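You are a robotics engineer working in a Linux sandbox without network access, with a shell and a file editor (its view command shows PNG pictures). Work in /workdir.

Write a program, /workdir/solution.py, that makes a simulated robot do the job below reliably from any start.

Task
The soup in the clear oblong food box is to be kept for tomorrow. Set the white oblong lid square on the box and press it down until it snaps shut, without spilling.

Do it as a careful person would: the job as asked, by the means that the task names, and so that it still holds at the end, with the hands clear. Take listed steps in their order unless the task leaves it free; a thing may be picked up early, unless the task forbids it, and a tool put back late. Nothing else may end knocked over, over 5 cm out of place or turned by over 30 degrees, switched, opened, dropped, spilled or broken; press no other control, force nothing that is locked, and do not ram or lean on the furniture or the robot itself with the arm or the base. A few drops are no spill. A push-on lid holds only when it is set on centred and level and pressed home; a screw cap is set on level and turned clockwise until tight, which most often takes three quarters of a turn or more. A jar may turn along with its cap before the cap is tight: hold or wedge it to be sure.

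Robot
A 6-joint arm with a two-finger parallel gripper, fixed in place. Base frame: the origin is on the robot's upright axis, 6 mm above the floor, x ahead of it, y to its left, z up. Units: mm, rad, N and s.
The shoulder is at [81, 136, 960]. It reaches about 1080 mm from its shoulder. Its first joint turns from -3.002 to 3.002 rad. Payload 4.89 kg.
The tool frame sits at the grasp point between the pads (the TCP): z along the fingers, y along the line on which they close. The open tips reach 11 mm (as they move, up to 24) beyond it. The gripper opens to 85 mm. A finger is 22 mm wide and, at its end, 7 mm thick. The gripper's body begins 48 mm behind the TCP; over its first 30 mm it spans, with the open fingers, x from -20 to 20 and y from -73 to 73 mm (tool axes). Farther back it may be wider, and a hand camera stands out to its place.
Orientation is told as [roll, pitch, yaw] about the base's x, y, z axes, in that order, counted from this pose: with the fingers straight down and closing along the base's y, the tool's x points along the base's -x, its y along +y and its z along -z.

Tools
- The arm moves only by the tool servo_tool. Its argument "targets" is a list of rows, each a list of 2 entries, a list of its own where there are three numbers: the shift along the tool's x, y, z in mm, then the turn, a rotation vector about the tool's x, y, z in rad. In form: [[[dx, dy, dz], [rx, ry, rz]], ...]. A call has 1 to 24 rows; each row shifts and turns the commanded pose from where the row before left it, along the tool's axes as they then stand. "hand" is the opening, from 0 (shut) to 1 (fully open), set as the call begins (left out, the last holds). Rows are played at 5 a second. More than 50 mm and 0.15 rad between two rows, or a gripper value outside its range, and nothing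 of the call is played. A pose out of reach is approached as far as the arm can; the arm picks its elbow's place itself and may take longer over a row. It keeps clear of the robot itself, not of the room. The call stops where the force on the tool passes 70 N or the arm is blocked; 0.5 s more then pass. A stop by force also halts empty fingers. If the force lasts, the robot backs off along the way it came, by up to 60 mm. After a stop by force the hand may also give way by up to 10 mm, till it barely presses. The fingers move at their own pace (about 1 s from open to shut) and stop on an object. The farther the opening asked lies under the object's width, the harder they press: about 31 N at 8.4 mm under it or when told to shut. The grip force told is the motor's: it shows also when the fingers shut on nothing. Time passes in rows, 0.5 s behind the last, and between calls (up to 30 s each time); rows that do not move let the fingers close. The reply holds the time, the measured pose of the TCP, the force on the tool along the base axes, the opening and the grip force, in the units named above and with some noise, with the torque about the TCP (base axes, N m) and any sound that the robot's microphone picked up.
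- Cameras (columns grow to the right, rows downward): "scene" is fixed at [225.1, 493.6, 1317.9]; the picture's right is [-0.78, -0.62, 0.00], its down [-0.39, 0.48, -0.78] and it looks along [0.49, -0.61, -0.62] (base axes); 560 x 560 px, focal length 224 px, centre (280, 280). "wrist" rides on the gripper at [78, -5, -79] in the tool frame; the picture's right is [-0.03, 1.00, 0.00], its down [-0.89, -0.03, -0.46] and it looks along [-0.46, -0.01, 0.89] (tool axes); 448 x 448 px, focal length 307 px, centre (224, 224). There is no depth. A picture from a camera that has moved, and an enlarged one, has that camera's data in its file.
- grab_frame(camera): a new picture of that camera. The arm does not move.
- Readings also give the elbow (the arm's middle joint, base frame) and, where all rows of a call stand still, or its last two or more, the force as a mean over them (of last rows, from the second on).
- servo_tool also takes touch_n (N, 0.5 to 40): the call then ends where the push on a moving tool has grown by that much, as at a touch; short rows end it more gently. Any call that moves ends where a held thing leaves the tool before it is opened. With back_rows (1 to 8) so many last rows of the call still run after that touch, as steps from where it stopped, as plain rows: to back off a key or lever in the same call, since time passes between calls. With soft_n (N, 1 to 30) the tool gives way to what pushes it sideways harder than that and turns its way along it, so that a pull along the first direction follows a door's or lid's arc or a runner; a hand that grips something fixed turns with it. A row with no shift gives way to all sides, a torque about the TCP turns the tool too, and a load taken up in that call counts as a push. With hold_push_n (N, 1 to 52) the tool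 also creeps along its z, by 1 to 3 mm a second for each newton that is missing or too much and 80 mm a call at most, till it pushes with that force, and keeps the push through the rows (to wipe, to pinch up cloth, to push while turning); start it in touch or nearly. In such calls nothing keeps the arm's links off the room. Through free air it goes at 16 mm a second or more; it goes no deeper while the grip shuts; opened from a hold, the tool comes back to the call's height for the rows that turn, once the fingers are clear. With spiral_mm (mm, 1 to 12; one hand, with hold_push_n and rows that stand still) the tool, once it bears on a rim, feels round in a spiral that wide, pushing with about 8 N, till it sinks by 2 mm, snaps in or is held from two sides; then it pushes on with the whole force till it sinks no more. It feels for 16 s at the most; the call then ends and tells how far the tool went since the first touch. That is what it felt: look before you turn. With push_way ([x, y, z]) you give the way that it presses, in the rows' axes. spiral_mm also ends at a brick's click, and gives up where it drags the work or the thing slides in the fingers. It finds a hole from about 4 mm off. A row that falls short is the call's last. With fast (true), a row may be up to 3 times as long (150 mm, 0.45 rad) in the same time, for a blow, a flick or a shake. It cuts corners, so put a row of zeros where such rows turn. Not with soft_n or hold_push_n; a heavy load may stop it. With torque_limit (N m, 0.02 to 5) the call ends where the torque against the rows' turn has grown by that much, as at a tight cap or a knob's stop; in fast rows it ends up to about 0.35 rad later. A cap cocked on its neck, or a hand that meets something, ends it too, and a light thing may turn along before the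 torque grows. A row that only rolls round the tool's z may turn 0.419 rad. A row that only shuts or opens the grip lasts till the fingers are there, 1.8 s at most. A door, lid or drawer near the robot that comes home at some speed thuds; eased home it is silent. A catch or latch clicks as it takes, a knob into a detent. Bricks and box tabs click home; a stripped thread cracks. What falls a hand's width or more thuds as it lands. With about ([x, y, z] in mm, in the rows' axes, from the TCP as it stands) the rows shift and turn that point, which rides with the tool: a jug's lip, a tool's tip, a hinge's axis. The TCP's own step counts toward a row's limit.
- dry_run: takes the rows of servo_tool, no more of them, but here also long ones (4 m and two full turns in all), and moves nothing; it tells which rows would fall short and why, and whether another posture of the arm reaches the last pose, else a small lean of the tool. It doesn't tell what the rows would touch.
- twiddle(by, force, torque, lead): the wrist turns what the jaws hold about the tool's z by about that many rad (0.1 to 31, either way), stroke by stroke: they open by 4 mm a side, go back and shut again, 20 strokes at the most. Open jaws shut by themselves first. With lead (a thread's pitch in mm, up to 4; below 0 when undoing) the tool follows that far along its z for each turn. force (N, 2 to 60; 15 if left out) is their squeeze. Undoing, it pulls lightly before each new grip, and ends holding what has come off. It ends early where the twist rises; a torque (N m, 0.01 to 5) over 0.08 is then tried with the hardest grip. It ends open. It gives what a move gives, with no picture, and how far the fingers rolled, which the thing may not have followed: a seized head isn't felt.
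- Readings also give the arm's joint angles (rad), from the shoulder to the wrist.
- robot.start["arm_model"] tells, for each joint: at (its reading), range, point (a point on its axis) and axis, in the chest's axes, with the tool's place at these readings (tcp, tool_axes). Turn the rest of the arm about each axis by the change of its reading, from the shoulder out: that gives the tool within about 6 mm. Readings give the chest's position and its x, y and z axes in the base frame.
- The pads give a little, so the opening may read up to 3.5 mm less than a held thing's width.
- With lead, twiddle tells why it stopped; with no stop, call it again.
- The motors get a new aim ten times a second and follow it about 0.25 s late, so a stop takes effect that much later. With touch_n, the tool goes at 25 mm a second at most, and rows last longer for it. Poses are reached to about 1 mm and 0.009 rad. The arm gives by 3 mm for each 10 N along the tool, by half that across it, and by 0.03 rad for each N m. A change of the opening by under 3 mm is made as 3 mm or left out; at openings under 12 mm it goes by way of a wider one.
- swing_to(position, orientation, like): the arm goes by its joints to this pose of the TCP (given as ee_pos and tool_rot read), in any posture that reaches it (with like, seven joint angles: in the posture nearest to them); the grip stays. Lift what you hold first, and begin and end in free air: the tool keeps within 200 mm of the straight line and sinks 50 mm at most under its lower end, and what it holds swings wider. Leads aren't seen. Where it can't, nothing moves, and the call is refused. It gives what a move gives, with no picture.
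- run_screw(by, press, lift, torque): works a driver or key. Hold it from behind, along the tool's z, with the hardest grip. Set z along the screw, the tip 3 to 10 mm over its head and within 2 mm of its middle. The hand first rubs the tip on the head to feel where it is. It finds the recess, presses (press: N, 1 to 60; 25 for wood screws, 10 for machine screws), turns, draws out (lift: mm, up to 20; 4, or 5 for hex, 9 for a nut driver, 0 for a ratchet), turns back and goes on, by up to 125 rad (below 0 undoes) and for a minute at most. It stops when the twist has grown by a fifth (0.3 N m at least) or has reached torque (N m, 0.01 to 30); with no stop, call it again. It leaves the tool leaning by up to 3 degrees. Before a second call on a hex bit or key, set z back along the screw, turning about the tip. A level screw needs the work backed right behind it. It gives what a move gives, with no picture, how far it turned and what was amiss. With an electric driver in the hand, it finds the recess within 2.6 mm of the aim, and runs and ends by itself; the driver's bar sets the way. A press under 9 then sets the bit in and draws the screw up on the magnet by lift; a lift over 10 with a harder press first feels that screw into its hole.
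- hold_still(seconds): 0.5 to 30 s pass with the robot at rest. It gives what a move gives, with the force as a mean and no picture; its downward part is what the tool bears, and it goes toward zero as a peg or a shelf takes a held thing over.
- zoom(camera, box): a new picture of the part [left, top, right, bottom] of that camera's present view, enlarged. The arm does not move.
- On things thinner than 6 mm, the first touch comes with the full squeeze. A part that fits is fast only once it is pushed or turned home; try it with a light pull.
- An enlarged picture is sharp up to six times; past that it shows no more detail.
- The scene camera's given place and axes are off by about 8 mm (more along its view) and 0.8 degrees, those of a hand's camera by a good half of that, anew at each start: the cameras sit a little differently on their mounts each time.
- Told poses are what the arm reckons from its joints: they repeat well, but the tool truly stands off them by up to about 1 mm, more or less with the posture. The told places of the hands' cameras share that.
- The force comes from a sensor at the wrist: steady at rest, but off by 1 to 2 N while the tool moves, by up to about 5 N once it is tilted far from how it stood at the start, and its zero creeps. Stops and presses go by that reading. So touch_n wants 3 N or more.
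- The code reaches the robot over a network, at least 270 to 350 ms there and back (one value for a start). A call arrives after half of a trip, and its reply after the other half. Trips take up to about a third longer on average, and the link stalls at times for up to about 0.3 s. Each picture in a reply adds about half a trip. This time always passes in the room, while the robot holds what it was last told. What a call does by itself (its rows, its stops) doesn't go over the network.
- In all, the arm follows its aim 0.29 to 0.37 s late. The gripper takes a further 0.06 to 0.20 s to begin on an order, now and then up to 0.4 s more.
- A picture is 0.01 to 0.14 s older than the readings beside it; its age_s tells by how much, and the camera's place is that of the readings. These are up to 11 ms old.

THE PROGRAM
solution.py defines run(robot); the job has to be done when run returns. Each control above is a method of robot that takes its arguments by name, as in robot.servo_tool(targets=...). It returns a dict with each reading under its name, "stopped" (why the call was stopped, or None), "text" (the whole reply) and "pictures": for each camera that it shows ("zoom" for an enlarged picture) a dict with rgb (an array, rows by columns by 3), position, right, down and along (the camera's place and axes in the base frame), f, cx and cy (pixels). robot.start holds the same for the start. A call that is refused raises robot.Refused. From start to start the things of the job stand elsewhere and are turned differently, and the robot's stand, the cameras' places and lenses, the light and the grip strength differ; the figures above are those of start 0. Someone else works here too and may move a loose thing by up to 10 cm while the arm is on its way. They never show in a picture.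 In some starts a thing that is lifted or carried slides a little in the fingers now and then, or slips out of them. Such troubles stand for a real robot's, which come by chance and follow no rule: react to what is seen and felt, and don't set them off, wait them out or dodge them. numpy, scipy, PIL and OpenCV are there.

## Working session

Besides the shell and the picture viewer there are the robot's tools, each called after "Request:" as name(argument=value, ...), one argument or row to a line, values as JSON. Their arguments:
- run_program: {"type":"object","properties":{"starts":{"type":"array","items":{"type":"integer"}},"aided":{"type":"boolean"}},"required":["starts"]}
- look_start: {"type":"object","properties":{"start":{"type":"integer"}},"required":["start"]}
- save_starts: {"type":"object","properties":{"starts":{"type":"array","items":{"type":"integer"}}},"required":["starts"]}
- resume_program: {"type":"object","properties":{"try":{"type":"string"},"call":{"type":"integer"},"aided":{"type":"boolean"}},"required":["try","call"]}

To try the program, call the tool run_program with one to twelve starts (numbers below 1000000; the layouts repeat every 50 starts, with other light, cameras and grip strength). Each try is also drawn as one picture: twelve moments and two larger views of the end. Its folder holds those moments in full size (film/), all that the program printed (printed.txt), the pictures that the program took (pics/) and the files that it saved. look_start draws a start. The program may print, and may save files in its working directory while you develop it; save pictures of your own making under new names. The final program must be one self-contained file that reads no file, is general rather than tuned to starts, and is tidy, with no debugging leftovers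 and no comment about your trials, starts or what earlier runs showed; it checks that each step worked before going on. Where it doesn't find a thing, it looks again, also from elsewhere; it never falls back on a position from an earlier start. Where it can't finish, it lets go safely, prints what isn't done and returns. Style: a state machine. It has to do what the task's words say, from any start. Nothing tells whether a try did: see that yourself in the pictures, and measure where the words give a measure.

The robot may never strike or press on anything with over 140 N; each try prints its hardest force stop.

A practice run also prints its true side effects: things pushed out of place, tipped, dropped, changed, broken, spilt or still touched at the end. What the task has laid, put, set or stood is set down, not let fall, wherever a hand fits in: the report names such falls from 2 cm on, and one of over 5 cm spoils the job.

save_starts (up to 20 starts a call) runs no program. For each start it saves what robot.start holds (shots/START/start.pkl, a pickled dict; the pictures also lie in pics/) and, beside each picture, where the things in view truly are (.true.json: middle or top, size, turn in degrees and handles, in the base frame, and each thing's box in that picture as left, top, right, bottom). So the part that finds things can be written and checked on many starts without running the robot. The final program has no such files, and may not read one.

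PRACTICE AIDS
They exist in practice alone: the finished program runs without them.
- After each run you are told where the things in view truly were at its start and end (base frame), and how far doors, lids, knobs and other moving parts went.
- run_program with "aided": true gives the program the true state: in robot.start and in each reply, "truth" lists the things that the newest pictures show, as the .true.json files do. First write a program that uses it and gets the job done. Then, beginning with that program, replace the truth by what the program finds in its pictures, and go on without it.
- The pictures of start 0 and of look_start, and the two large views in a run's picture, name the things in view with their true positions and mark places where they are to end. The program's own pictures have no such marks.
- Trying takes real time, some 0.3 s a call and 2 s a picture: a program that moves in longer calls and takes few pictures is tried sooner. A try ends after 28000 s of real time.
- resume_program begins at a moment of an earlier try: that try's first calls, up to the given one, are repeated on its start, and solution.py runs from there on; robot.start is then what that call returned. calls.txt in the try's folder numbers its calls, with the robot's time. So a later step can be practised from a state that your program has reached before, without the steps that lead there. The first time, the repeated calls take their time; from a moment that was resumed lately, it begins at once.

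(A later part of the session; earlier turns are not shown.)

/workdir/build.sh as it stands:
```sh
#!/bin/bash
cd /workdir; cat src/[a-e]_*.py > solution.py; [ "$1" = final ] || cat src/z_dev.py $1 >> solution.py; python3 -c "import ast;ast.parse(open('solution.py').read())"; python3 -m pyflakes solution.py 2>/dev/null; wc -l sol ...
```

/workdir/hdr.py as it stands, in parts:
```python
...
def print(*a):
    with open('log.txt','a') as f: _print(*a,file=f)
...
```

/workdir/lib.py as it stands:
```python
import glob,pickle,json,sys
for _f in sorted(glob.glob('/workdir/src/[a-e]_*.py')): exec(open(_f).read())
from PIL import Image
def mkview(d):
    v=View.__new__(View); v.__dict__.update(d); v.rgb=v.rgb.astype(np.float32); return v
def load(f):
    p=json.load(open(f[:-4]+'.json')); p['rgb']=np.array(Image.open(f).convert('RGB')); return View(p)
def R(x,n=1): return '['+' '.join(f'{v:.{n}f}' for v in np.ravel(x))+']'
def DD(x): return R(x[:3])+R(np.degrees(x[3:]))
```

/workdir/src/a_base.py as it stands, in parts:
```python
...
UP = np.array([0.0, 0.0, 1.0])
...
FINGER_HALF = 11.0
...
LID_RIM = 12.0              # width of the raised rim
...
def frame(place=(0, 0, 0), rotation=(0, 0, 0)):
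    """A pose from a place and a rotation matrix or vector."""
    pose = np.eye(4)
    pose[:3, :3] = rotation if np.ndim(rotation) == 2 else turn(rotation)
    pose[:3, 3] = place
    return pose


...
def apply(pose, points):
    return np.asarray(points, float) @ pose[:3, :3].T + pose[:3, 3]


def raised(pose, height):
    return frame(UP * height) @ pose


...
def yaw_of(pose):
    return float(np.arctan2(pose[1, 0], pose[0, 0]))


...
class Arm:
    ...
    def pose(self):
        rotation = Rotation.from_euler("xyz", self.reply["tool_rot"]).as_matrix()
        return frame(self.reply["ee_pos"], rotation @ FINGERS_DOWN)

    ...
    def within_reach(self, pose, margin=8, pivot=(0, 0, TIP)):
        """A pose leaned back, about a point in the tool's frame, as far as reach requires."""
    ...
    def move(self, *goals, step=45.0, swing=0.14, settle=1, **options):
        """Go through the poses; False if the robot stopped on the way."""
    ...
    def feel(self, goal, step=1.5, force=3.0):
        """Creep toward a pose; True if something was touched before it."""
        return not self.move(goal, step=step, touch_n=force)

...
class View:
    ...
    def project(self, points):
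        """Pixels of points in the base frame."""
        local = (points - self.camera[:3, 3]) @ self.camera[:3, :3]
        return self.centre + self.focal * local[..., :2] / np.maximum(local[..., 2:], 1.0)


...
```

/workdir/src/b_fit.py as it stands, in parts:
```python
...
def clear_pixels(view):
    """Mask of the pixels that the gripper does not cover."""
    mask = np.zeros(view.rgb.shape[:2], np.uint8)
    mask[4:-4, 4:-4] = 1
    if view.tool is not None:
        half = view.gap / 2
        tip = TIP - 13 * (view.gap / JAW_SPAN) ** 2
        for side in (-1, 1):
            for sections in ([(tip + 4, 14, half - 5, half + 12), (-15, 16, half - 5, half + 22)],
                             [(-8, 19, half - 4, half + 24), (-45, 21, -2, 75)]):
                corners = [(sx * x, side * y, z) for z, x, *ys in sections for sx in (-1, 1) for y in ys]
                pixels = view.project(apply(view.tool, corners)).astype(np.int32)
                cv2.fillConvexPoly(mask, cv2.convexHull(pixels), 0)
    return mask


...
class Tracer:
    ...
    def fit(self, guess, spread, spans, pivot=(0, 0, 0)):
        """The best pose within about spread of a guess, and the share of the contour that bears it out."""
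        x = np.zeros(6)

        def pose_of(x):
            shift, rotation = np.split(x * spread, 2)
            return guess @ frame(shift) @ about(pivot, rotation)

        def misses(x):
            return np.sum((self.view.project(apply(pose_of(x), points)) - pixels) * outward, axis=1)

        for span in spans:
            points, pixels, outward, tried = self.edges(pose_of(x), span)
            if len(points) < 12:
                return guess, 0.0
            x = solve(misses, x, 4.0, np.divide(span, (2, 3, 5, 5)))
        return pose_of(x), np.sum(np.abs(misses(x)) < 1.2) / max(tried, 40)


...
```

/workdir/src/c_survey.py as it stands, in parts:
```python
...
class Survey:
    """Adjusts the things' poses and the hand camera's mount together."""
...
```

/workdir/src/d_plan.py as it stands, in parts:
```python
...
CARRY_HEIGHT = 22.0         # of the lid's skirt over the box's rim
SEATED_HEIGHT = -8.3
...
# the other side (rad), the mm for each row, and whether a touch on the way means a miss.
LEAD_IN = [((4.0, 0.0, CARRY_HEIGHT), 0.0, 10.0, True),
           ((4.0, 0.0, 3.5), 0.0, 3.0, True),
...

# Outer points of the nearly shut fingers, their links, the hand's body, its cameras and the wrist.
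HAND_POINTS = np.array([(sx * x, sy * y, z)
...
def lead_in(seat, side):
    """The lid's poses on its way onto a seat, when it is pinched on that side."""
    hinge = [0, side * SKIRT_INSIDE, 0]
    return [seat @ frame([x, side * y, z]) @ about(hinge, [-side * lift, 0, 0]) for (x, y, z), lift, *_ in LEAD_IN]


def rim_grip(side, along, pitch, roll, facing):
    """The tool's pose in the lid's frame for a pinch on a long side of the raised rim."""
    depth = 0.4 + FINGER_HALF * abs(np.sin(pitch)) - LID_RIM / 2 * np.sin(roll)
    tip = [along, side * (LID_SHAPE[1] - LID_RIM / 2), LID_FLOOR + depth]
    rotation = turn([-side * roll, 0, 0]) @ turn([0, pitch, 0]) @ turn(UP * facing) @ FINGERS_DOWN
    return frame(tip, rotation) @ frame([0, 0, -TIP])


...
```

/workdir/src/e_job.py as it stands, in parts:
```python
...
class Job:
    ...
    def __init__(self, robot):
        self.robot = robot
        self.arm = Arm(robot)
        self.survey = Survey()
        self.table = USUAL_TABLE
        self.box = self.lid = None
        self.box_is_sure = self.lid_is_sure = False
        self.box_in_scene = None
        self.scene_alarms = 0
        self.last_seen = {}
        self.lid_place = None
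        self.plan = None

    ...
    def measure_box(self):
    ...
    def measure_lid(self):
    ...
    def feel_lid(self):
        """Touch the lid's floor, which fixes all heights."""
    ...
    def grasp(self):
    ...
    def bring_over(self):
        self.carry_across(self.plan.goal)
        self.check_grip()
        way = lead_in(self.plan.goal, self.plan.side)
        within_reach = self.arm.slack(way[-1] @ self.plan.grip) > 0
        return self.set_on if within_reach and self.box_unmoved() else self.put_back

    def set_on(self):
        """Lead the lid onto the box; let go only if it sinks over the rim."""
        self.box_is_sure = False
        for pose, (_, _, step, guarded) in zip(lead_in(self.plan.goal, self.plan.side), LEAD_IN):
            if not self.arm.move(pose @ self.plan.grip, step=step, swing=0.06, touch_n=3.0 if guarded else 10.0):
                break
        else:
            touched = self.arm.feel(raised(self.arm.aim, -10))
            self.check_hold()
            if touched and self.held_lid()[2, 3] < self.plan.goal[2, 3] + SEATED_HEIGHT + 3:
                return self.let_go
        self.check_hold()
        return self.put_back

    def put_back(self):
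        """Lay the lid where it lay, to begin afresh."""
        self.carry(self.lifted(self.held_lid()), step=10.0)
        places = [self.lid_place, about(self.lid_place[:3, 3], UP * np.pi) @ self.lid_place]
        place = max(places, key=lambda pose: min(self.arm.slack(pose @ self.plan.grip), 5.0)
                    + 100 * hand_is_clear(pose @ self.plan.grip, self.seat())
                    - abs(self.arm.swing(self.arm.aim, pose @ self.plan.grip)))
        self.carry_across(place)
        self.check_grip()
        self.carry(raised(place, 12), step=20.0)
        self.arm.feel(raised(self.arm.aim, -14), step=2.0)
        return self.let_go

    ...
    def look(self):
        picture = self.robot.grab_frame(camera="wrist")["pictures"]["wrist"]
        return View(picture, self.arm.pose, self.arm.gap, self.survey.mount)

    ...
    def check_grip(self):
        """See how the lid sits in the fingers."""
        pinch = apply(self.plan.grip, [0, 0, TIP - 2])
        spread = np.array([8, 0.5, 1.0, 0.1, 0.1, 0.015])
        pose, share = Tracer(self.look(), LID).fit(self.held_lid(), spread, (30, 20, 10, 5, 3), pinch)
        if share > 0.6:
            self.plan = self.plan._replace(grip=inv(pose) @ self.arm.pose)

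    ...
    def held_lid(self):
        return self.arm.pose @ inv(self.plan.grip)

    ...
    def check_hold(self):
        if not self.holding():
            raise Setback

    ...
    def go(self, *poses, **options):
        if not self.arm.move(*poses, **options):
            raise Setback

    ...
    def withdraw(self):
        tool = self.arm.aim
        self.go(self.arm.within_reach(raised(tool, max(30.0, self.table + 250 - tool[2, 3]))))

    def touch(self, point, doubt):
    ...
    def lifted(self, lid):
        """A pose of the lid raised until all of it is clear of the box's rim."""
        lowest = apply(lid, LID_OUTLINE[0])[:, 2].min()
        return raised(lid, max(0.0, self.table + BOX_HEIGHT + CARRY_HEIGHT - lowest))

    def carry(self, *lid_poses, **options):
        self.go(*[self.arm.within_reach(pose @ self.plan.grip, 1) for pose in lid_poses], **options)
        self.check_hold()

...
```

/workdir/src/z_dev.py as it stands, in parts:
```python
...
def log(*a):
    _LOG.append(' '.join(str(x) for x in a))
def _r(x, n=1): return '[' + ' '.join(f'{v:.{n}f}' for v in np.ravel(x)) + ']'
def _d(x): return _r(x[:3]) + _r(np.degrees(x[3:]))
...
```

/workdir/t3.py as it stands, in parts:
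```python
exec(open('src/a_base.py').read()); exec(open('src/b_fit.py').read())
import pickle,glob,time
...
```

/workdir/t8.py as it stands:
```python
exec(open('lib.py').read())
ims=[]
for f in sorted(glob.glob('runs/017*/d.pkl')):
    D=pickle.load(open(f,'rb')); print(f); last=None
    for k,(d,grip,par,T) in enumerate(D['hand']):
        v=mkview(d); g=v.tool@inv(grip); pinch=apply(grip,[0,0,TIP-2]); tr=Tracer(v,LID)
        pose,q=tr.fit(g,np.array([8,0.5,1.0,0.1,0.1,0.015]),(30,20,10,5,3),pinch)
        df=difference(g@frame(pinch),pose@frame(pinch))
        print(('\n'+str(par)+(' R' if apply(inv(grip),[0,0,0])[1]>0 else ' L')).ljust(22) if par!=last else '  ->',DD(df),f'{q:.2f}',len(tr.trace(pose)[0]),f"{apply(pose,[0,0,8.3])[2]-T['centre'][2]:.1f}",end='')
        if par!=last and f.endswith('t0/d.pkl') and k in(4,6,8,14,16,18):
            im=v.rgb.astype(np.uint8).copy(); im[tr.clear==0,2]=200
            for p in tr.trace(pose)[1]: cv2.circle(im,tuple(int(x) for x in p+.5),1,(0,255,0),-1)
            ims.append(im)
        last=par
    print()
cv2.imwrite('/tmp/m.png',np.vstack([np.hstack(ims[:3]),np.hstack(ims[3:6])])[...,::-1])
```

View /tmp/m.png

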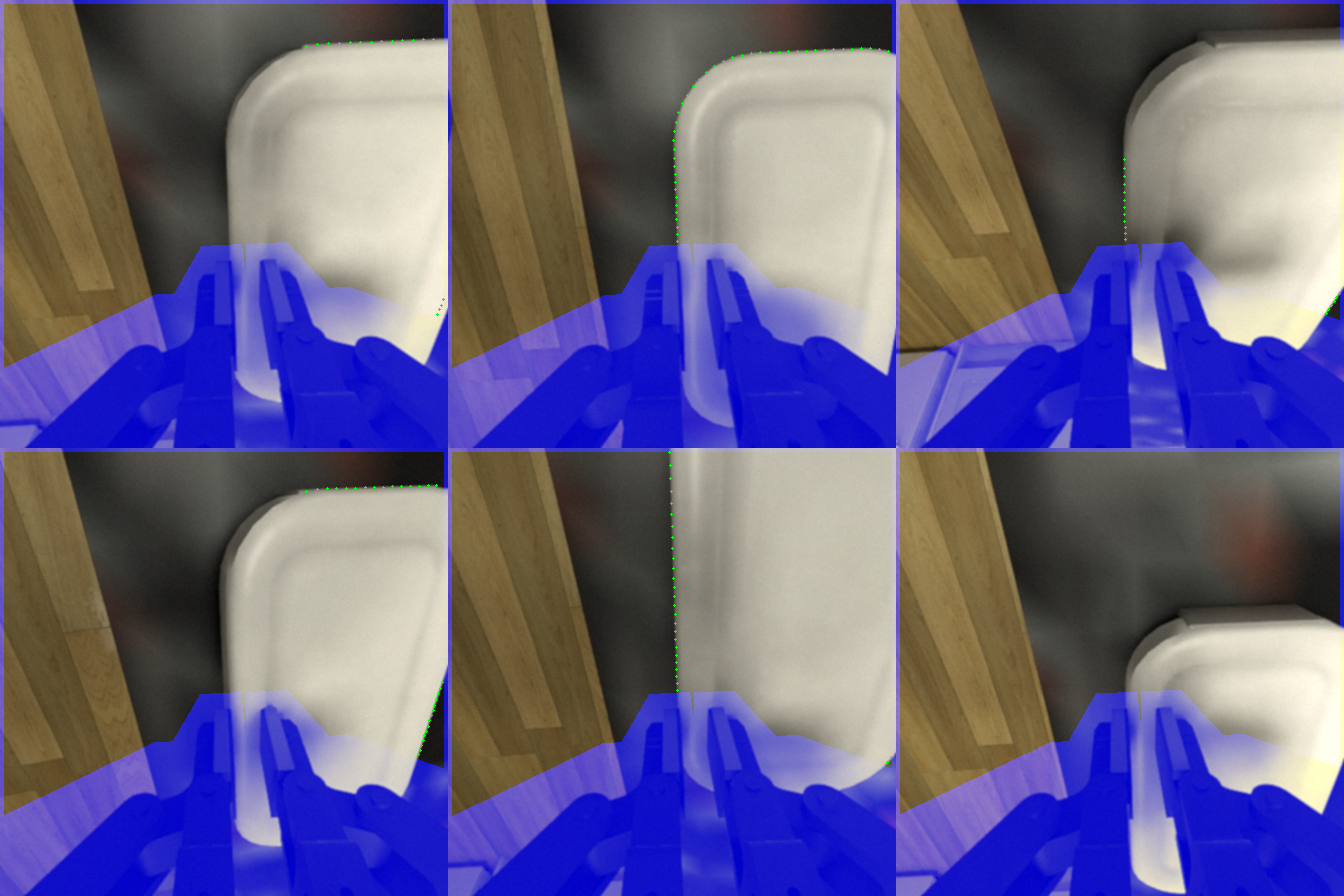

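```bash
cd /workdir && python3 - <<'EOF'
s=open('src/b_fit.py').read()
i=s.index("        for side in (-1, 1):"); j=s.index("    return mask")
s=s[:i]+'''        pad = [(tip + 1, 12, half - 1.5, half + 9), (-14, 12, half - 1.5, half + 15)]
        link = [(-14, 15, half - 1, half + 18), (-40, 21, half - 1, half + 16), (-75, 21, 4, 20)]
        knuckle = [(-20, 15, half + 16, half + 32), (-42, 15, half + 16, half + 52), (-80, 15, 45, 75)]
        for side, sections in itertools.product((-1, 1), (pad, link, knuckle)):
            corners = [(sx * x, side * y, z) for z, x, *ys in sections for sx in (-1, 1) for y in ys]
            pixels = view.project(apply(view.tool, corners)).astype(np.int32)
            cv2.fillConvexPoly(mask, cv2.convexHull(pixels), 0)
'''+s[j:]
s=s.replace("max(tried, 40)","max(tried, 30)")
open('src/b_fit.py','w').write(s)
s=open('t8.py').read()
s=s.replace("np.array([8,0.5,1.0,0.1,0.1,0.015]),(30,20,10,5,3)","np.array([0.3,0.1,0.1,0.004,0.002,0.002]),(12,6,3)")
s=s.replace("if par!=last and f.endswith('t0/d.pkl') and k in(4,6,8,14,16,18):","if par!=last and (f.endswith('t0/d.pkl') and k in(4,16,18) or not f.endswith('t0/d.pkl') and k==0):")
s=s.replace("        print(('\\n'","        if par!=last: print(('\\n'").replace("if par!=last else '  ->'","if par!=last else ''")
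open('t8.py','w').write(s)
EOF
python3 t8.py
```

```text
runs/017_start0/d.pkl

(0, 0, 0, 0) R        [-1.1 -0.2 -0.0][-0.3 0.0 0.3] 0.97 40 0.1
(0, 0, 0, 1.2) R      [-1.4 -0.3 0.1][0.1 -0.2 0.3] 0.98 41 -0.2
(0, 0, 0, -0.8) R     [-0.7 -0.3 -0.1][-0.6 0.1 0.2] 0.97 39 -0.3
(0, 0.2, 0, 0) R      [-0.7 -0.2 0.1][0.1 -0.0 0.2] 1.00 47 -0.6
(0, -0.2, 0, -0.8) R  [-0.2 -0.1 -0.1][-0.5 0.2 0.0] 0.88 32 -0.0
(0, 0, 0.12, 0) R     [-0.3 -0.0 0.1][0.5 -0.2 0.0] 0.97 33 -0.4
(0, 0, 0.12, -0.8) R  [-1.0 0.0 0.0][0.2 -0.0 0.2] 0.97 34 -0.3
(0, 0, 0.2, -0.8) R   [-1.5 -0.0 0.1][0.1 -0.1 0.1] 0.95 41 -0.5
(42, 0, 0, -0.4) R    [-0.9 -0.2 -0.1][-0.5 0.1 0.1] 1.00 37 -0.2
(-42, 0, 0, -0.4) R   [0.0 0.0 0.0][-0.0 0.0 -0.0] 0.00 11 0.1
runs/017_start10/d.pkl

(0, 0, 0, 0) R        [-0.3 -0.3 0.1][0.6 -0.0 0.4] 1.00 40 -0.3
(0, 0, 0, 1.2) R      [-0.0 -0.1 0.1][0.5 -0.1 0.1] 1.00 44 -0.7
(0, 0, 0, -0.8) R     [0.4 -0.1 0.1][0.5 -0.0 0.2] 1.00 40 0.2
(0, 0.2, 0, 0) R      [-0.3 -0.2 0.0][-0.2 0.0 0.0] 1.00 53 -0.5
(0, -0.2, 0, -0.8) R  [0.1 0.0 0.0][0.1 -0.0 -0.0] 0.60 18 -0.3
(0, 0, 0.12, 0) R     [-0.3 0.0 0.1][0.6 -0.1 -0.0] 1.00 35 -0.0
(0, 0, 0.12, -0.8) R  [-0.1 0.0 0.1][0.6 -0.0 0.0] 1.00 33 -0.1
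(0, 0, 0.2, -0.8) R   [-0.1 0.1 0.3][1.8 -0.2 0.0] 1.00 38 0.2
(42, 0, 0, -0.4) R    [-0.4 -0.3 -0.1][0.1 0.0 0.3] 0.95 41 -0.5
(-42, 0, 0, -0.4) R   [0.3 0.0 0.1][0.4 -0.2 -0.0] 0.40 12 -0.1
runs/017_start16/d.pkl

(0, 0, 0, 0) L        [0.5 0.4 -0.0][-0.0 0.1 -0.0] 0.97 88 0.8
(0, 0, 0, -0.8) L     [-0.1 0.4 0.0][0.2 0.1 0.1] 0.97 86 0.8
(0, 0.2, 0, 0) L      [-0.0 0.1 -0.0][-0.1 0.0 -0.0] 1.00 58 0.8
(0, -0.2, 0, -0.8) L  [0.1 0.3 0.1][1.1 0.0 -0.2] 1.00 104 1.1
(0, 0, 0.12, 0) L     [0.2 -0.2 0.1][0.8 -0.1 -0.1] 0.98 90 0.5
(0, 0, 0.12, -0.8) L  [0.7 -0.4 -0.0][0.1 0.1 -0.2] 0.97 93 1.1
(0, 0, 0.2, -0.8) L   [0.2 -0.2 0.1][0.1 0.3 0.1] 0.99 73 1.1
(42, 0, 0, -0.4) L    [0.0 0.2 0.1][0.3 0.2 -0.2] 1.00 61 0.9
(-42, 0, 0, -0.4) L   [-0.0 0.1 0.0][0.3 -0.0 0.0] 1.00 60 0.4
runs/017_start2/d.pkl

(0, 0, 0, 0) L        [-0.1 0.1 0.1][0.5 0.1 0.0] 0.98 56 0.4
(0, 0, 0, 1.2) L      [0.9 0.0 0.1][0.4 0.2 0.0] 0.95 58 0.6
(0, 0, 0, -0.8) L     [0.8 -0.0 0.0][0.0 0.0 -0.0] 0.98 55 0.5
(0, 0.2, 0, 0) L      [0.0 -0.0 0.0][0.1 -0.0 0.0] 1.00 36 0.5
(0, -0.2, 0, -0.8) L  [0.7 0.2 -0.0][-0.3 -0.0 0.2] 1.00 59 0.4
(0, 0, 0.12, 0) L     [0.3 0.2 0.3][2.5 0.2 -0.1] 0.98 41 0.0
(0, 0, 0.12, -0.8) L  [0.6 -0.1 0.1][0.1 0.1 0.0] 0.96 45 -0.1
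(0, 0, 0.2, -0.8) L   [0.9 -0.1 0.1][0.6 0.2 -0.0] 0.98 54 0.4
(42, 0, 0, -0.4) L    [0.5 0.1 0.1][0.3 0.1 -0.1] 0.60 18 1.0
(-42, 0, 0, -0.4) L   [0.3 -0.1 -0.1][-0.3 -0.0 -0.0] 1.00 38 0.7
```

View /tmp/m.png

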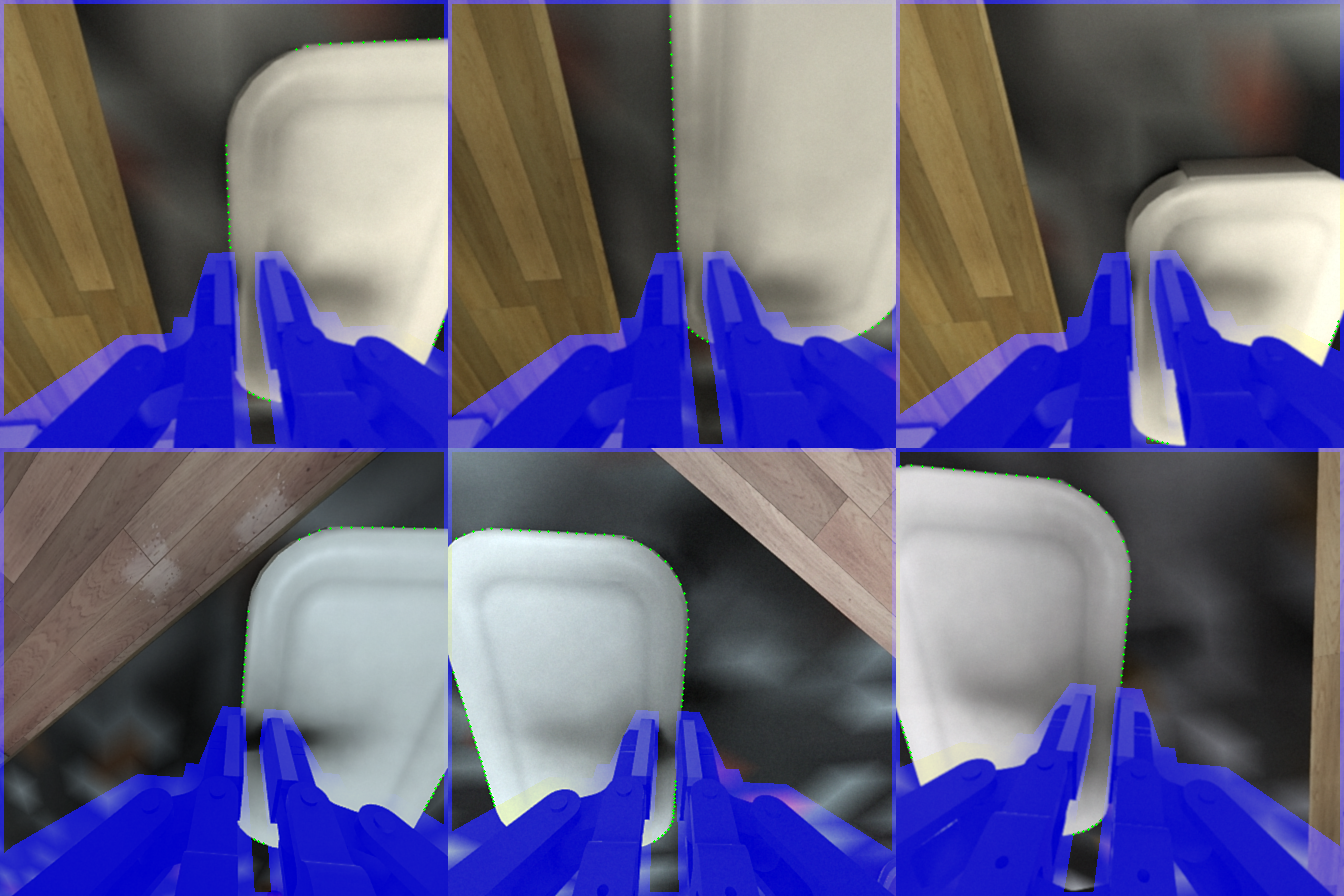

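```bash
cd /workdir && python3 - <<'EOF'
s=open('src/e_job.py').read()
s=s.replace("spread = np.array([8, 0.5, 1.0, 0.1, 0.1, 0.015])","spread = np.array([0.4, 0.1, 0.1, 0.005, 0.003, 0.002])").replace("(30, 20, 10, 5, 3), pinch","(20, 12, 6, 3), pinch")
open('src/e_job.py','w').write(s)
s=open('src/d_plan.py').read()
s=s.replace("depth = 0.4 + FINGER_HALF * abs(np.sin(pitch)) - LID_RIM / 2 * np.sin(roll)","depth = FINGER_HALF * abs(np.sin(pitch)) - LID_RIM / 2 * np.sin(roll) - 0.5")
open('src/d_plan.py','w').write(s)
EOF
cat > exp/seat1.py <<'EOF'
_VAR={'A':list(LEAD_IN),
'D':[((5,0,22),0,10,True),((5,0,3.5),0,3,True),((-2.5,0,3.5),0,2,False),((-2,5,2),.18,2,False),((-2,5,-3.5),.18,2,True),((-3.2,-3.2,-3.5),.18,2,False),((-3.5,-3.5,-4),.09,2,False),((-3.8,-3.8,-4),0,2,False)],
'E':[((5,0,22),0,10,True),((5,0,3.5),0,3,True),((-3,0,3.5),0,2,False),((-2.5,5,2),.18,2,False),((-2.5,5,-3.5),.18,2,True),((-2.5,-3.2,-3.5),.18,2,False),((-2.5,-3.5,-4),.09,2,False),((-2.5,-3.5,-4),0,2,False)]}
def _DEV(job):
    global LEAD_IN
    arm=job.arm; rng=np.random.default_rng(int(job.arm.pose[0,3]))
    job.measure_box(); job.measure_lid(); job.feel_lid(); job.grasp(); job.bring_over()
    goal0=job.plan.goal
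    for k in range(7):
        e=rng.uniform(-1,1,6)*[1.7,1.7,1,.02,.01,.02]
        for name,LEAD_IN in _VAR.items():
            b=_T['food box']; yaw=np.radians(b['yaw']); yaw+=np.pi*(np.cos(yaw-yaw_of(goal0))<0)
            goal=frame([*b['centre'][:2],goal0[2,3]],UP*yaw)@frame(e[:3],e[3:]); job.plan=job.plan._replace(goal=goal)
            n=job.robot.n; job.set_on(); n=job.robot.n-n; z=job.held_lid()[2,3]-goal0[2,3]; job.look(); l=_T['lid']; b=_T['food box']
            log('RES',name,_d(e),n,round(z,1),_r(np.subtract(l['centre'],b['centre']),0),l['tilt'],'OK' if l['centre'][2]-b['centre'][2]<32.5 else 'FAIL')
            job.carry(job.lifted(job.held_lid()),step=6); job.check_grip()
EOF
./build.sh exp/seat1.py
```

```text
1016 solution.py
```

Request:
run_program(
  starts=[10,16,4],
  aided=true,
)

```text
start 10: the program ran to its end; ended at 506 s after 286 calls; force stops 0; side effects: leftovers box was pushed out of place; leftovers box/cap is still touched; picture: runs/018_start10/film.png
truly, at the start (base frame, mm): food box middle [912.0, 125.0, 787.0], turned 40.0 degrees; lid middle [838.0, -162.0, 770.0], turned -37.0 degrees
truly, at the end (base frame, mm): food box middle [915.0, 42.0, 787.0], turned 41.0 degrees; lid middle [915.0, 43.0, 848.0], turned 41.0 degrees; chocolate pretzel rod middle [1098.0, 174.0, 816.0], turned -101.0 degrees; chocolate bean bowl middle [1116.0, 133.0, 795.0], turned -87.0 degrees; chocolate pretzel rod middle [1140.0, 98.0, 816.0], turned -114.0 degrees; foil-wrapped chocolate middle [1136.0, 46.0, 774.0], turned -56.0 degrees; chocolate pretzel rod middle [1157.0, 114.0, 817.0], turned -89.0 degrees; candy corn middle [1072.0, 260.0, 781.0], turned 115.0 degrees; chocolate pretzel rod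 middle [1153.0, 161.0, 820.0], turned -81.0 degrees; chocolate pretzel rod middle [1161.0, 141.0, 817.0], turned -97.0 degrees; foil-wrapped chocolate middle [1162.0, 57.0, 774.0], turned -17.0 degrees; candy corn middle [1079.0, 277.0, 780.0], turned -113.0 degrees; foil-wrapped chocolate middle [1172.0, 43.0, 774.0], turned -178.0 degrees; foil-wrapped chocolate middle [1096.0, 276.0, 774.0], turned -91.0 degrees; foil-wrapped chocolate middle [1082.0, 298.0, 774.0], turned 51.0 degrees; foil-wrapped chocolate middle [1187.0, 78.0, 774.0], turned 42.0 degrees

start 16: the program ran to its end; ended at 517 s after 286 calls; force stops 0; side effects: leftovers box was pushed out of place; leftovers box/cap is still touched; picture: runs/018_start16/film.png
truly, at the start (base frame, mm): food box middle [806.0, 212.0, 788.0], turned 127.0 degrees; lid middle [838.0, -115.0, 771.0], turned -147.0 degrees
truly, at the end (base frame, mm): food box middle [890.0, 205.0, 788.0], turned 133.0 degrees; lid middle [890.0, 205.0, 847.0], turned 133.0 degrees; candy corn middle [1050.0, 188.0, 779.0], turned -114.0 degrees; candy corn middle [1058.0, 150.0, 776.0], turned 0.0 degrees; candy corn middle [1061.0, 163.0, 775.0], turned -3.0 degrees; candy corn middle [1057.0, 212.0, 776.0], turned -160.0 degrees; candy corn middle [1062.0, 182.0, 773.0], turned -109.0 degrees; candy corn middle [1062.0, 203.0, 779.0], turned -178.0 degrees; chocolate pretzel rod middle [1078.0, 144.0, 817.0], turned -103.0 degrees; candy corn middle [1069.0, 179.0, 779.0], turned 39.0 degrees; candy corn middle [1066.0, 235.0, 778.0], turned 106.0 degrees; candy corn middle [1076.0, 199.0, 780.0], turned -114.0 degrees; candy corn middle [1084.0, 174.0, 776.0], turned 30.0 degrees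; candy corn middle [1080.0, 222.0, 775.0], turned 47.0 degrees; candy corn middle [1081.0, 193.0, 775.0], turned -153.0 degrees; candy corn middle [1084.0, 161.0, 768.0], turned 34.0 degrees

start 4: the program ran to its end; ended at 246 s after 139 calls; force stops 0; side effects: none; picture: runs/018_start4/film.png
truly, at the start (base frame, mm): food box middle [931.0, 113.0, 791.0], turned -145.0 degrees
truly, at the end (base frame, mm): food box middle [925.0, 88.0, 791.0], turned -146.0 degrees; lid middle [925.0, 88.0, 822.0], turned 34.0 degrees; chocolate bean middle [1123.0, 92.0, 783.0], turned -109.0 degrees; candy corn middle [1132.0, 118.0, 783.0], turned -118.0 degrees; candy corn middle [1137.0, 80.0, 780.0], turned -4.0 degrees; candy corn middle [1141.0, 93.0, 779.0], turned -7.0 degrees; candy corn middle [1140.0, 142.0, 780.0], turned -164.0 degrees; candy corn middle [1143.0, 112.0, 776.0], turned -113.0 degrees; candy corn middle [1145.0, 132.0, 782.0], turned 179.0 degrees; candy corn middle [1151.0, 108.0, 783.0], turned 35.0 degrees; chocolate pretzel rod middle [1156.0, 73.0, 821.0], turned -107.0 degrees; candy corn middle [1151.0, 164.0, 782.0], turned 102.0 degrees; candy corn middle [1159.0, 127.0, 783.0], turned -117.0 degrees; candy corn middle [1164.0, 151.0, 779.0], turned 43.0 degrees; candy corn middle [1165.0, 102.0, 779.0], turned 26.0 degrees; candy corn middle [1164.0, 89.0, 772.0], turned 31.0 degrees
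EXC
```

```bash
cd /workdir && for d in runs/018*; do echo $d; grep '^RES' $d/log.txt | awk '{ if (NR%3==1) printf "\n%s", $0; else {printf " | %s", $2; for(i=8;i<=NF;i++) printf " %s",$i} }'; echo; tail -3 $d/log.txt | cut -c1-150; done
```

```text
runs/018_start10

RES A [0.6 1.0 -0.7][-0.2 0.3 0.8] 9 -7.6 [0 0 30] 0 OK | D 9 -7.9 [0 -1 30] 0 OK | E 9 -8.1 [1 0 30] 0 OK
RES A [0.9 -1.2 0.1][0.3 0.3 0.6] 9 -7.8 [1 0 30] 0 OK | D 9 -7.8 [0 0 30] 0 OK | E 9 -8.2 [0 -1 30] 0 OK
RES A [-1.5 0.1 0.2][-0.7 0.1 -0.3] 9 -7.8 [0 0 30] 0 OK | D 9 -7.6 [0 0 30] 0 OK | E 9 -7.8 [0 0 30] 0 OK
RES A [-1.0 1.3 -0.5][-0.8 -0.0 -0.5] 9 -7.7 [0 1 31] 1 OK | D 9 -7.5 [1 0 30] 0 OK | E 9 -7.8 [0 0 30] 1 OK
RES A [-0.8 -0.7 -0.9][-0.4 0.3 -0.6] 9 -6.4 [0 1 34] 4 FAIL | D 9 -7.6 [0 0 30] 0 OK | E 9 -7.4 [0 0 31] 0 OK
RES A [-0.1 1.0 -0.7][1.0 -0.5 0.6] 9 -6.9 [0 1 31] 1 OK | D 9 -6.9 [0 -1 31] 1 OK | E 9 -7.5 [0 0 31] 1 OK
RES A [0.7 -0.4 0.7][0.9 0.6 -0.6] 9 -7.1 [0 1 31] 1 OK | D 9 -7.4 [0 -1 31] 1 OK | E 9 -6.6 [1 0 31] 1 OK
    #285 6 {} [887.9 73.9 877.7] [0.059 -0.005 0.723] F [0.1 0.3 -0.3] gap 12.0 61.0
  grip change [-0.0 -0.0 -0.1][0.1 0.0 -0.0] share 0.99 gap 12.0 61.0 [915 42 848] tilt 1 err [0.1 0.3 1.0] 0.5 slope [-0.007 0.020]
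end 286 505.6
runs/018_start16

RES A [-0.6 1.4 1.0][0.4 0.4 1.0] 9 -3.0 [0 0 36] 3 FAIL | D 9 -4.1 [0 -1 34] 3 FAIL | E 9 -5.9 [0 0 31] 1 OK
RES A [0.6 -0.3 -0.1][-0.4 -0.3 1.1] 9 -5.6 [0 0 31] 1 OK | D 9 -5.8 [0 0 31] 1 OK | E 9 -5.9 [0 0 31] 1 OK
RES A [1.6 -1.6 -0.5][0.7 0.4 -0.2] 9 -6.9 [0 0 30] 0 OK | D 9 -6.7 [0 0 30] 0 OK | E 9 -7.0 [0 0 30] 0 OK
RES A [-0.4 0.9 -0.3][1.1 0.1 0.9] 9 -7.1 [0 0 30] 0 OK | D 9 -7.4 [0 0 30] 0 OK | E 9 -7.6 [0 0 30] 0 OK
RES A [-0.9 0.5 -0.5][-0.4 0.1 -0.7] 9 -6.7 [0 0 31] 0 OK | D 9 -6.3 [0 0 31] 1 OK | E 9 -6.5 [0 0 31] 1 OK
RES A [-0.6 0.7 0.9][0.4 -0.4 0.6] 9 -7.0 [0 0 30] 0 OK | D 9 -7.2 [0 0 31] 1 OK | E 9 -7.0 [1 0 30] 0 OK
RES A [1.6 -0.1 -0.2][0.1 -0.5 0.8] 9 -6.9 [0 0 31] 1 OK | D 9 -6.9 [0 0 31] 1 OK | E 9 -7.1 [0 0 30] 0 OK
    #285 6 {} [858.6 177.5 876.8] [-0.024 -0.037 -0.829] F [0.6 0.1 0.2] gap 12.1 29.0
  grip change [0.3 0.1 -0.2][0.2 -0.1 -0.0] share 0.9 gap 12.1 29.0 [890 205 847] tilt 1 err [0.3 0.3 0.6] -0.2 slope [0.011 0.006]
end 286 516.1
runs/018_start4

RES A [-1.1 1.5 -0.9][-0.6 -0.3 -0.6] 9 -5.4 [-1 0 32] 1 OK | D 9 -5.3 [0 0 33] 2 FAIL | E 2 3.0 [3 4 41] 2 FAIL
RES A [1.3 -0.0 -0.8][0.1 0.3 -0.5] 9 -6.7 [0 0 31] 1 OK | D 9 -6.2 [0 0 32] 1 OK | E 9 -6.9 [1 0 31] 1 OK
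RES A [-0.2 1.5 0.8][0.3 0.4 -0.5] 5 2.9 [-5 6 41] 7 FAIL | D 9 -7.0 [0 0 31] 0 OK | E 9 -6.8 [1 1 31] 1 OK
<run_path>.Setback

end 139 246.1
```

```bash
cd /workdir && python3 - <<'EOF'
s=open('src/d_plan.py').read()
i=s.index("LEAD_IN = ["); j=s.index("# Outer points")
s=s[:i]+'''LEAD_IN = [((5.0, 0.0, CARRY_HEIGHT), 0.0, 10.0, True),
           ((5.0, 0.0, 3.5), 0.0, 3.0, True),
           ((-3.0, 0.0, 3.5), 0.0, 2.0, False),
           ((-2.5, 5.0, 2.0), 0.18, 2.0, False),
           ((-2.5, 5.0, -3.5), 0.18, 2.0, True),
           ((-2.5, -3.2, -3.5), 0.18, 2.0, False),
           ((-2.5, -3.5, -4.0), 0.09, 2.0, False),
           ((-2.5, -3.5, -4.0), 0.0, 2.0, False)]

'''+s[j:]
open('src/d_plan.py','w').write(s)
s=open('src/e_job.py').read()
i=s.index("    def set_on"); j=s.index("    def put_back")
s=s[:i]+'''    def set_on(self):
        """Lead the lid onto the box; let go only if it sinks over the rim."""
        self.box_is_sure = False
        seat = self.plan.goal
        for _ in range(2):
            way = lead_in(seat, self.plan.side)
            led = all(self.arm.move(pose @ self.plan.grip, step=step, swing=0.06, touch_n=3.0 if guarded else 10.0)
                      for pose, (_, _, step, guarded) in zip(way, LEAD_IN))
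            rests = led and self.arm.feel(raised(self.arm.aim, -9))
            self.check_hold()
            if not rests:
                break
            if self.held_lid()[2, 3] < seat[2, 3] + SEATED_HEIGHT + 3.2:
                return self.let_go
            seat = raised(way[-1], seat[2, 3] - way[-1][2, 3])      # the box has slid along with the lid
            self.carry(self.lifted(self.held_lid()), step=6.0)
            self.check_grip()
        return self.put_back

'''+s[j:]
s=s.replace('''        self.go(self.arm.within_reach(raised(tool, max(30.0, self.table + 250 - tool[2, 3]))))
''','''        self.go(self.arm.within_reach(raised(tool, max(30.0, self.table + 220 - tool[2, 3]))), self.home)
''')
s=s.replace('''        self.survey = Survey()
''','''        self.home = self.arm.pose
        self.survey = Survey()
''')
open('src/e_job.py','w').write(s)
EOF
./build.sh; cat > sm.py <<'EOF'
import sys,re,glob
AB=dict(measure_box='B',measure_lid='L',feel_lid='f',grasp='G',bring_over='c',set_on='S',put_back='PUTBACK',let_go='r',press='P',finish='DONE',recover='RECOVER',give_up='GIVEUP')
for d in sorted(sys.argv[1:],key=lambda d:int(d.split('start')[1].split('_')[0])):
    out=[]; prev=''
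    for l in open(d+'/log.txt'):
        w=l.split()
        if not w or l.startswith('    #'): continue
        if not l.startswith(' '):
            if w[0]=='end': out.append(f'({w[1]} calls)')
            elif len(w)>1 and w[1][0]=='#': out.append(AB.get(w[0],w[0].upper())+(w[1] if w[0] in('recover','give_up','put_back') else '')+(' '+' '.join(w[3:]) if w[0]=='give_up' else '')); prev=w[0]
            elif 'Error' in l: out.append(l.strip())
        elif w[0]=='take_in':
            m=re.search(r'tilt (\d+) err \[(.*?)\] (\S+)',l)
            if w[1]=='False': out.append('inconsistent')
            elif m:
                e=[float(x) for x in m[2].split()]
                if int(m[1])>4 or max(abs(e[0]),abs(e[1]))>2.5 or abs(float(m[3]))>1.2: out.append(f'<tilt {m[1]} err {m[2]} {m[3]}>')
        elif w[0]=='NOT': out.append('?'+w[2][0])
        elif 'left the tool' in l: out.append('SLIP')
        elif 'snap' in l: out.append('snap'+str(int(float(w[-1][:-1]))))
        elif w[0]=='set': out.append(re.search(r'\[\S+ \S+ (\S+?)\]',l)[1])
        elif w[0]=='plan':
            m=re.search(r"'\[(\S+) .*?', '\[(\S+) (\S+)\]'",l)
            if m and any(abs(float(x))>0 for x in m.groups()): out.append('{%g,%g,%g}'%tuple(float(x) for x in m.groups()))
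        elif w[0]=='box_unmoved' and w[1]=='False' and float(w[3])<.5: out.append('ALARM'+w[3])
        elif w[0]=='grip':
            sh=float(re.search(r'share (\S+)',l)[1]); v=[abs(float(x)) for x in ' '.join(re.findall(r'\[(.*?)\]',l)[:2]).split()]
            if sh<.7 or max(v)>2: out.append(f'(grip {sh} {max(v)})')
        elif w[0]=='TEXT': out.append('SHORT')
        elif 'STOP' in l and 'changed by as much' not in l: out.append('STOP:'+' '.join(w[2:])[:80])
    print(d.split('/')[-1],' '.join(out))
EOF
```

```text
1006 solution.py
```

Request:
run_program(
  starts=[6,7,8,9,11,12,13,14,15,17,18,19],
  aided=true,
)

```text
start 6: the program ran to its end; ended at 263 s after 125 calls; force stops 0; side effects: none; picture: runs/019_start6/film.png
truly, at the start (base frame, mm): food box middle [828.0, -66.0, 790.0], turned 165.0 degrees
truly, at the end (base frame, mm): food box middle [831.0, -70.0, 790.0], turned 165.0 degrees
The lid is on the box and has snapped shut.

start 7: the program ran to its end; ended at 144 s after 65 calls; force stops 0; side effects: none; picture: runs/019_start7/film.png
truly, at the start (base frame, mm): food box middle [872.0, 412.0, 799.0], turned -58.0 degrees
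truly, at the end (base frame, mm): food box middle [873.0, 417.0, 800.0], turned -58.0 degrees; lid middle [873.0, 417.0, 829.0], turned -58.0 degrees
The lid is on the box and has snapped shut.

start 8: the program ran to its end; ended at 135 s after 61 calls; force stops 0; side effects: none; picture: runs/019_start8/film.png
truly, at the start (base frame, mm): food box middle [875.0, -22.0, 798.0], turned 111.0 degrees
truly, at the end (base frame, mm): food box middle [877.0, -18.0, 798.0], turned 110.0 degrees
The lid is on the box and has snapped shut.

start 9: the program ran to its end; ended at 211 s after 97 calls; force stops 0; side effects: none; picture: runs/019_start9/film.png
truly, at the start (base frame, mm): food box middle [913.0, -62.0, 788.0], turned -144.0 degrees
truly, at the end (base frame, mm): food box middle [913.0, -57.0, 788.0], turned -143.0 degrees
The lid is on the box and has snapped shut.

start 11: the program ran to its end; ended at 485 s after 215 calls; force stops 0; side effects: none; picture: runs/019_start11/film.png
truly, at the start (base frame, mm): food box middle [829.0, 181.0, 793.0], turned -15.0 degrees
truly, at the end (base frame, mm): food box middle [828.0, 185.0, 794.0], turned -15.0 degrees; lid middle [828.0, 185.0, 823.0], turned -15.0 degrees
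The lid is on the box and has snapped shut.

start 12: the program ran to its end; ended at 146 s after 65 calls; force stops 0; side effects: none; picture: runs/019_start12/film.png
truly, at the start (base frame, mm): food box middle [902.0, 138.0, 781.0], turned 44.0 degrees
truly, at the end (base frame, mm): food box middle [906.0, 137.0, 781.0], turned 45.0 degrees
The lid is on the box and has snapped shut.

start 13: the program ran to its end; ended at 594 s after 271 calls; force stops 1, the hardest at 70 N; side effects: none; picture: runs/019_start13/film.png
truly, at the start (base frame, mm): food box middle [930.0, 96.0, 786.0], turned 87.0 degrees
truly, at the end (base frame, mm): food box middle [937.0, 105.0, 786.0], turned 98.0 degrees
Not done: the lid is not snapped shut on the box, because the step 'grasp' keeps failing.

start 14: the program ran to its end; ended at 135 s after 61 calls; force stops 0; side effects: none; picture: runs/019_start14/film.png
truly, at the start (base frame, mm): food box middle [907.0, 134.0, 792.0], turned 147.0 degrees
truly, at the end (base frame, mm): food box middle [907.0, 138.0, 792.0], turned 147.0 degrees
The lid is on the box and has snapped shut.

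start 15: the program ran to its end; ended at 145 s after 66 calls; force stops 0; side effects: none; picture: runs/019_start15/film.png
truly, at the start (base frame, mm): food box middle [830.0, 137.0, 793.0], turned 119.0 degrees
truly, at the end (base frame, mm): food box middle [831.0, 141.0, 793.0], turned 120.0 degrees; lid middle [831.0, 141.0, 822.0], turned -60.0 degrees
The lid is on the box and has snapped shut.

start 17: the program ran to its end; ended at 164 s after 72 calls; force stops 0; side effects: none; picture: runs/019_start17/film.png
truly, at the start (base frame, mm): food box middle [844.0, 194.0, 794.0], turned 137.0 degrees
truly, at the end (base frame, mm): food box middle [845.0, 198.0, 794.0], turned 137.0 degrees
The lid is on the box and has snapped shut.

start 18: the program ran to its end; ended at 569 s after 253 calls; force stops 0; side effects: none; picture: runs/019_start18/film.png
truly, at the start (base frame, mm): food box middle [944.0, 152.0, 794.0], turned 3.0 degrees
truly, at the end (base frame, mm): food box middle [941.0, 154.0, 794.0], turned 3.0 degrees
The lid is on the box and has snapped shut.

start 19: the program ran to its end; ended at 243 s after 106 calls; force stops 0; side effects: none; picture: runs/019_start19/film.png
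truly, at the start (base frame, mm): food box middle [908.0, 232.0, 782.0], turned -69.0 degrees; lid middle [833.0, -145.0, 765.0], turned -112.0 degrees
truly, at the end (base frame, mm): food box middle [911.0, 236.0, 782.0], turned -69.0 degrees
The lid is on the box and has snapped shut.
```

```bash
cd /workdir && python3 sm.py runs/019*
```

```text
019_start6 B L f G SLIP RECOVER#31 r L f G B G c SLIP RECOVER#63 r L f G B G {0,-0.06,0} c S -7.8 r L P snap12 DONE (125 calls)
019_start7 B L f G c S -6.9 r L P snap19 DONE (65 calls)
019_start8 B L f G c S -8.1 r L P snap10 DONE (61 calls)
019_start9 B L f G c SLIP RECOVER#32 r L f G B G {42,-0.12,0} (grip 0.0 0.0) c (grip 0.5 0.0) S -5.5 r L P snap21 DONE (97 calls)
019_start11 B L f G c SLIP RECOVER#32 r L <tilt 11 err -0.0 -0.1 1.0 0.5> G PUTBACK#51 r L f G B G c SLIP RECOVER#89 r L f G B G RECOVER#118 r L f G B G SLIP RECOVER#147 r L f G B G c S -7.0 r L P snap30 DONE (215 calls)
019_start12 B L f G c S -7.3 r L P snap22 DONE (65 calls)
019_start13 B L f G c SLIP RECOVER#32 r L <tilt 20 err -0.1 -0.1 0.0 -0.1> G SLIP RECOVER#48 r L <tilt 20 err -0.1 0.4 0.1 0.2> G PUTBACK#67 r L f G B G SLIP RECOVER#103 r L f G B G c SLIP RECOVER#136 r L f G B G c ALARM0.12 PUTBACK#170 SLIP RECOVER#172 r L <tilt 40 err 0.9 0.5 1.7 -0.2> G RECOVER#188 r L inconsistent L <tilt 180 err -0.3 -0.2 3.6 0.3> G SLIP RECOVER#212 r L <tilt 180 err -0.3 0.1 3.7 0.2> G STOP:stopped in row 1: the force on the tool passed its limit at 70 N (the [] [-0.8 0 SLIP RECOVER#228 r L <tilt 180 err 0.6 0.0 3.9 -0.1> G SLIP RECOVER#244 r L <tilt 180 err -0.3 0.5 3.5 -0.1> G RECOVER#260 r L <tilt 180 err -0.3 0.4 3.4 -0.2> GIVEUP#270 the step 'grasp' keeps failing (271 calls)
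019_start14 B L f G c S -7.8 r L P snap9 DONE (61 calls)
019_start15 B L f G c S -7.5 r L P snap23 DONE (66 calls)
019_start17 B ?b ?b L f G c S -8.1 r L P snap44 DONE (72 calls)
019_start18 B L f G ALARM0.21 B G {0,0.06,0} SLIP RECOVER#40 r L f G B G {0,0.06,0} SLIP RECOVER#70 r L f G B G {0,-0.06,0} SLIP RECOVER#99 r L f G B G {0,0.06,0} SLIP RECOVER#129 r L f G B G {0,0.06,0} SLIP RECOVER#159 r L f G B G {0,0.06,0} SLIP RECOVER#189 r L f G B ?b G {0,0.06,0} c S -6.7 r L P snap20 DONE (253 calls)
019_start19 B L f G c SLIP RECOVER#32 r L f G B G c (grip 0.93 2.8) S -7.0 r L P snap47 DONE (106 calls)
```

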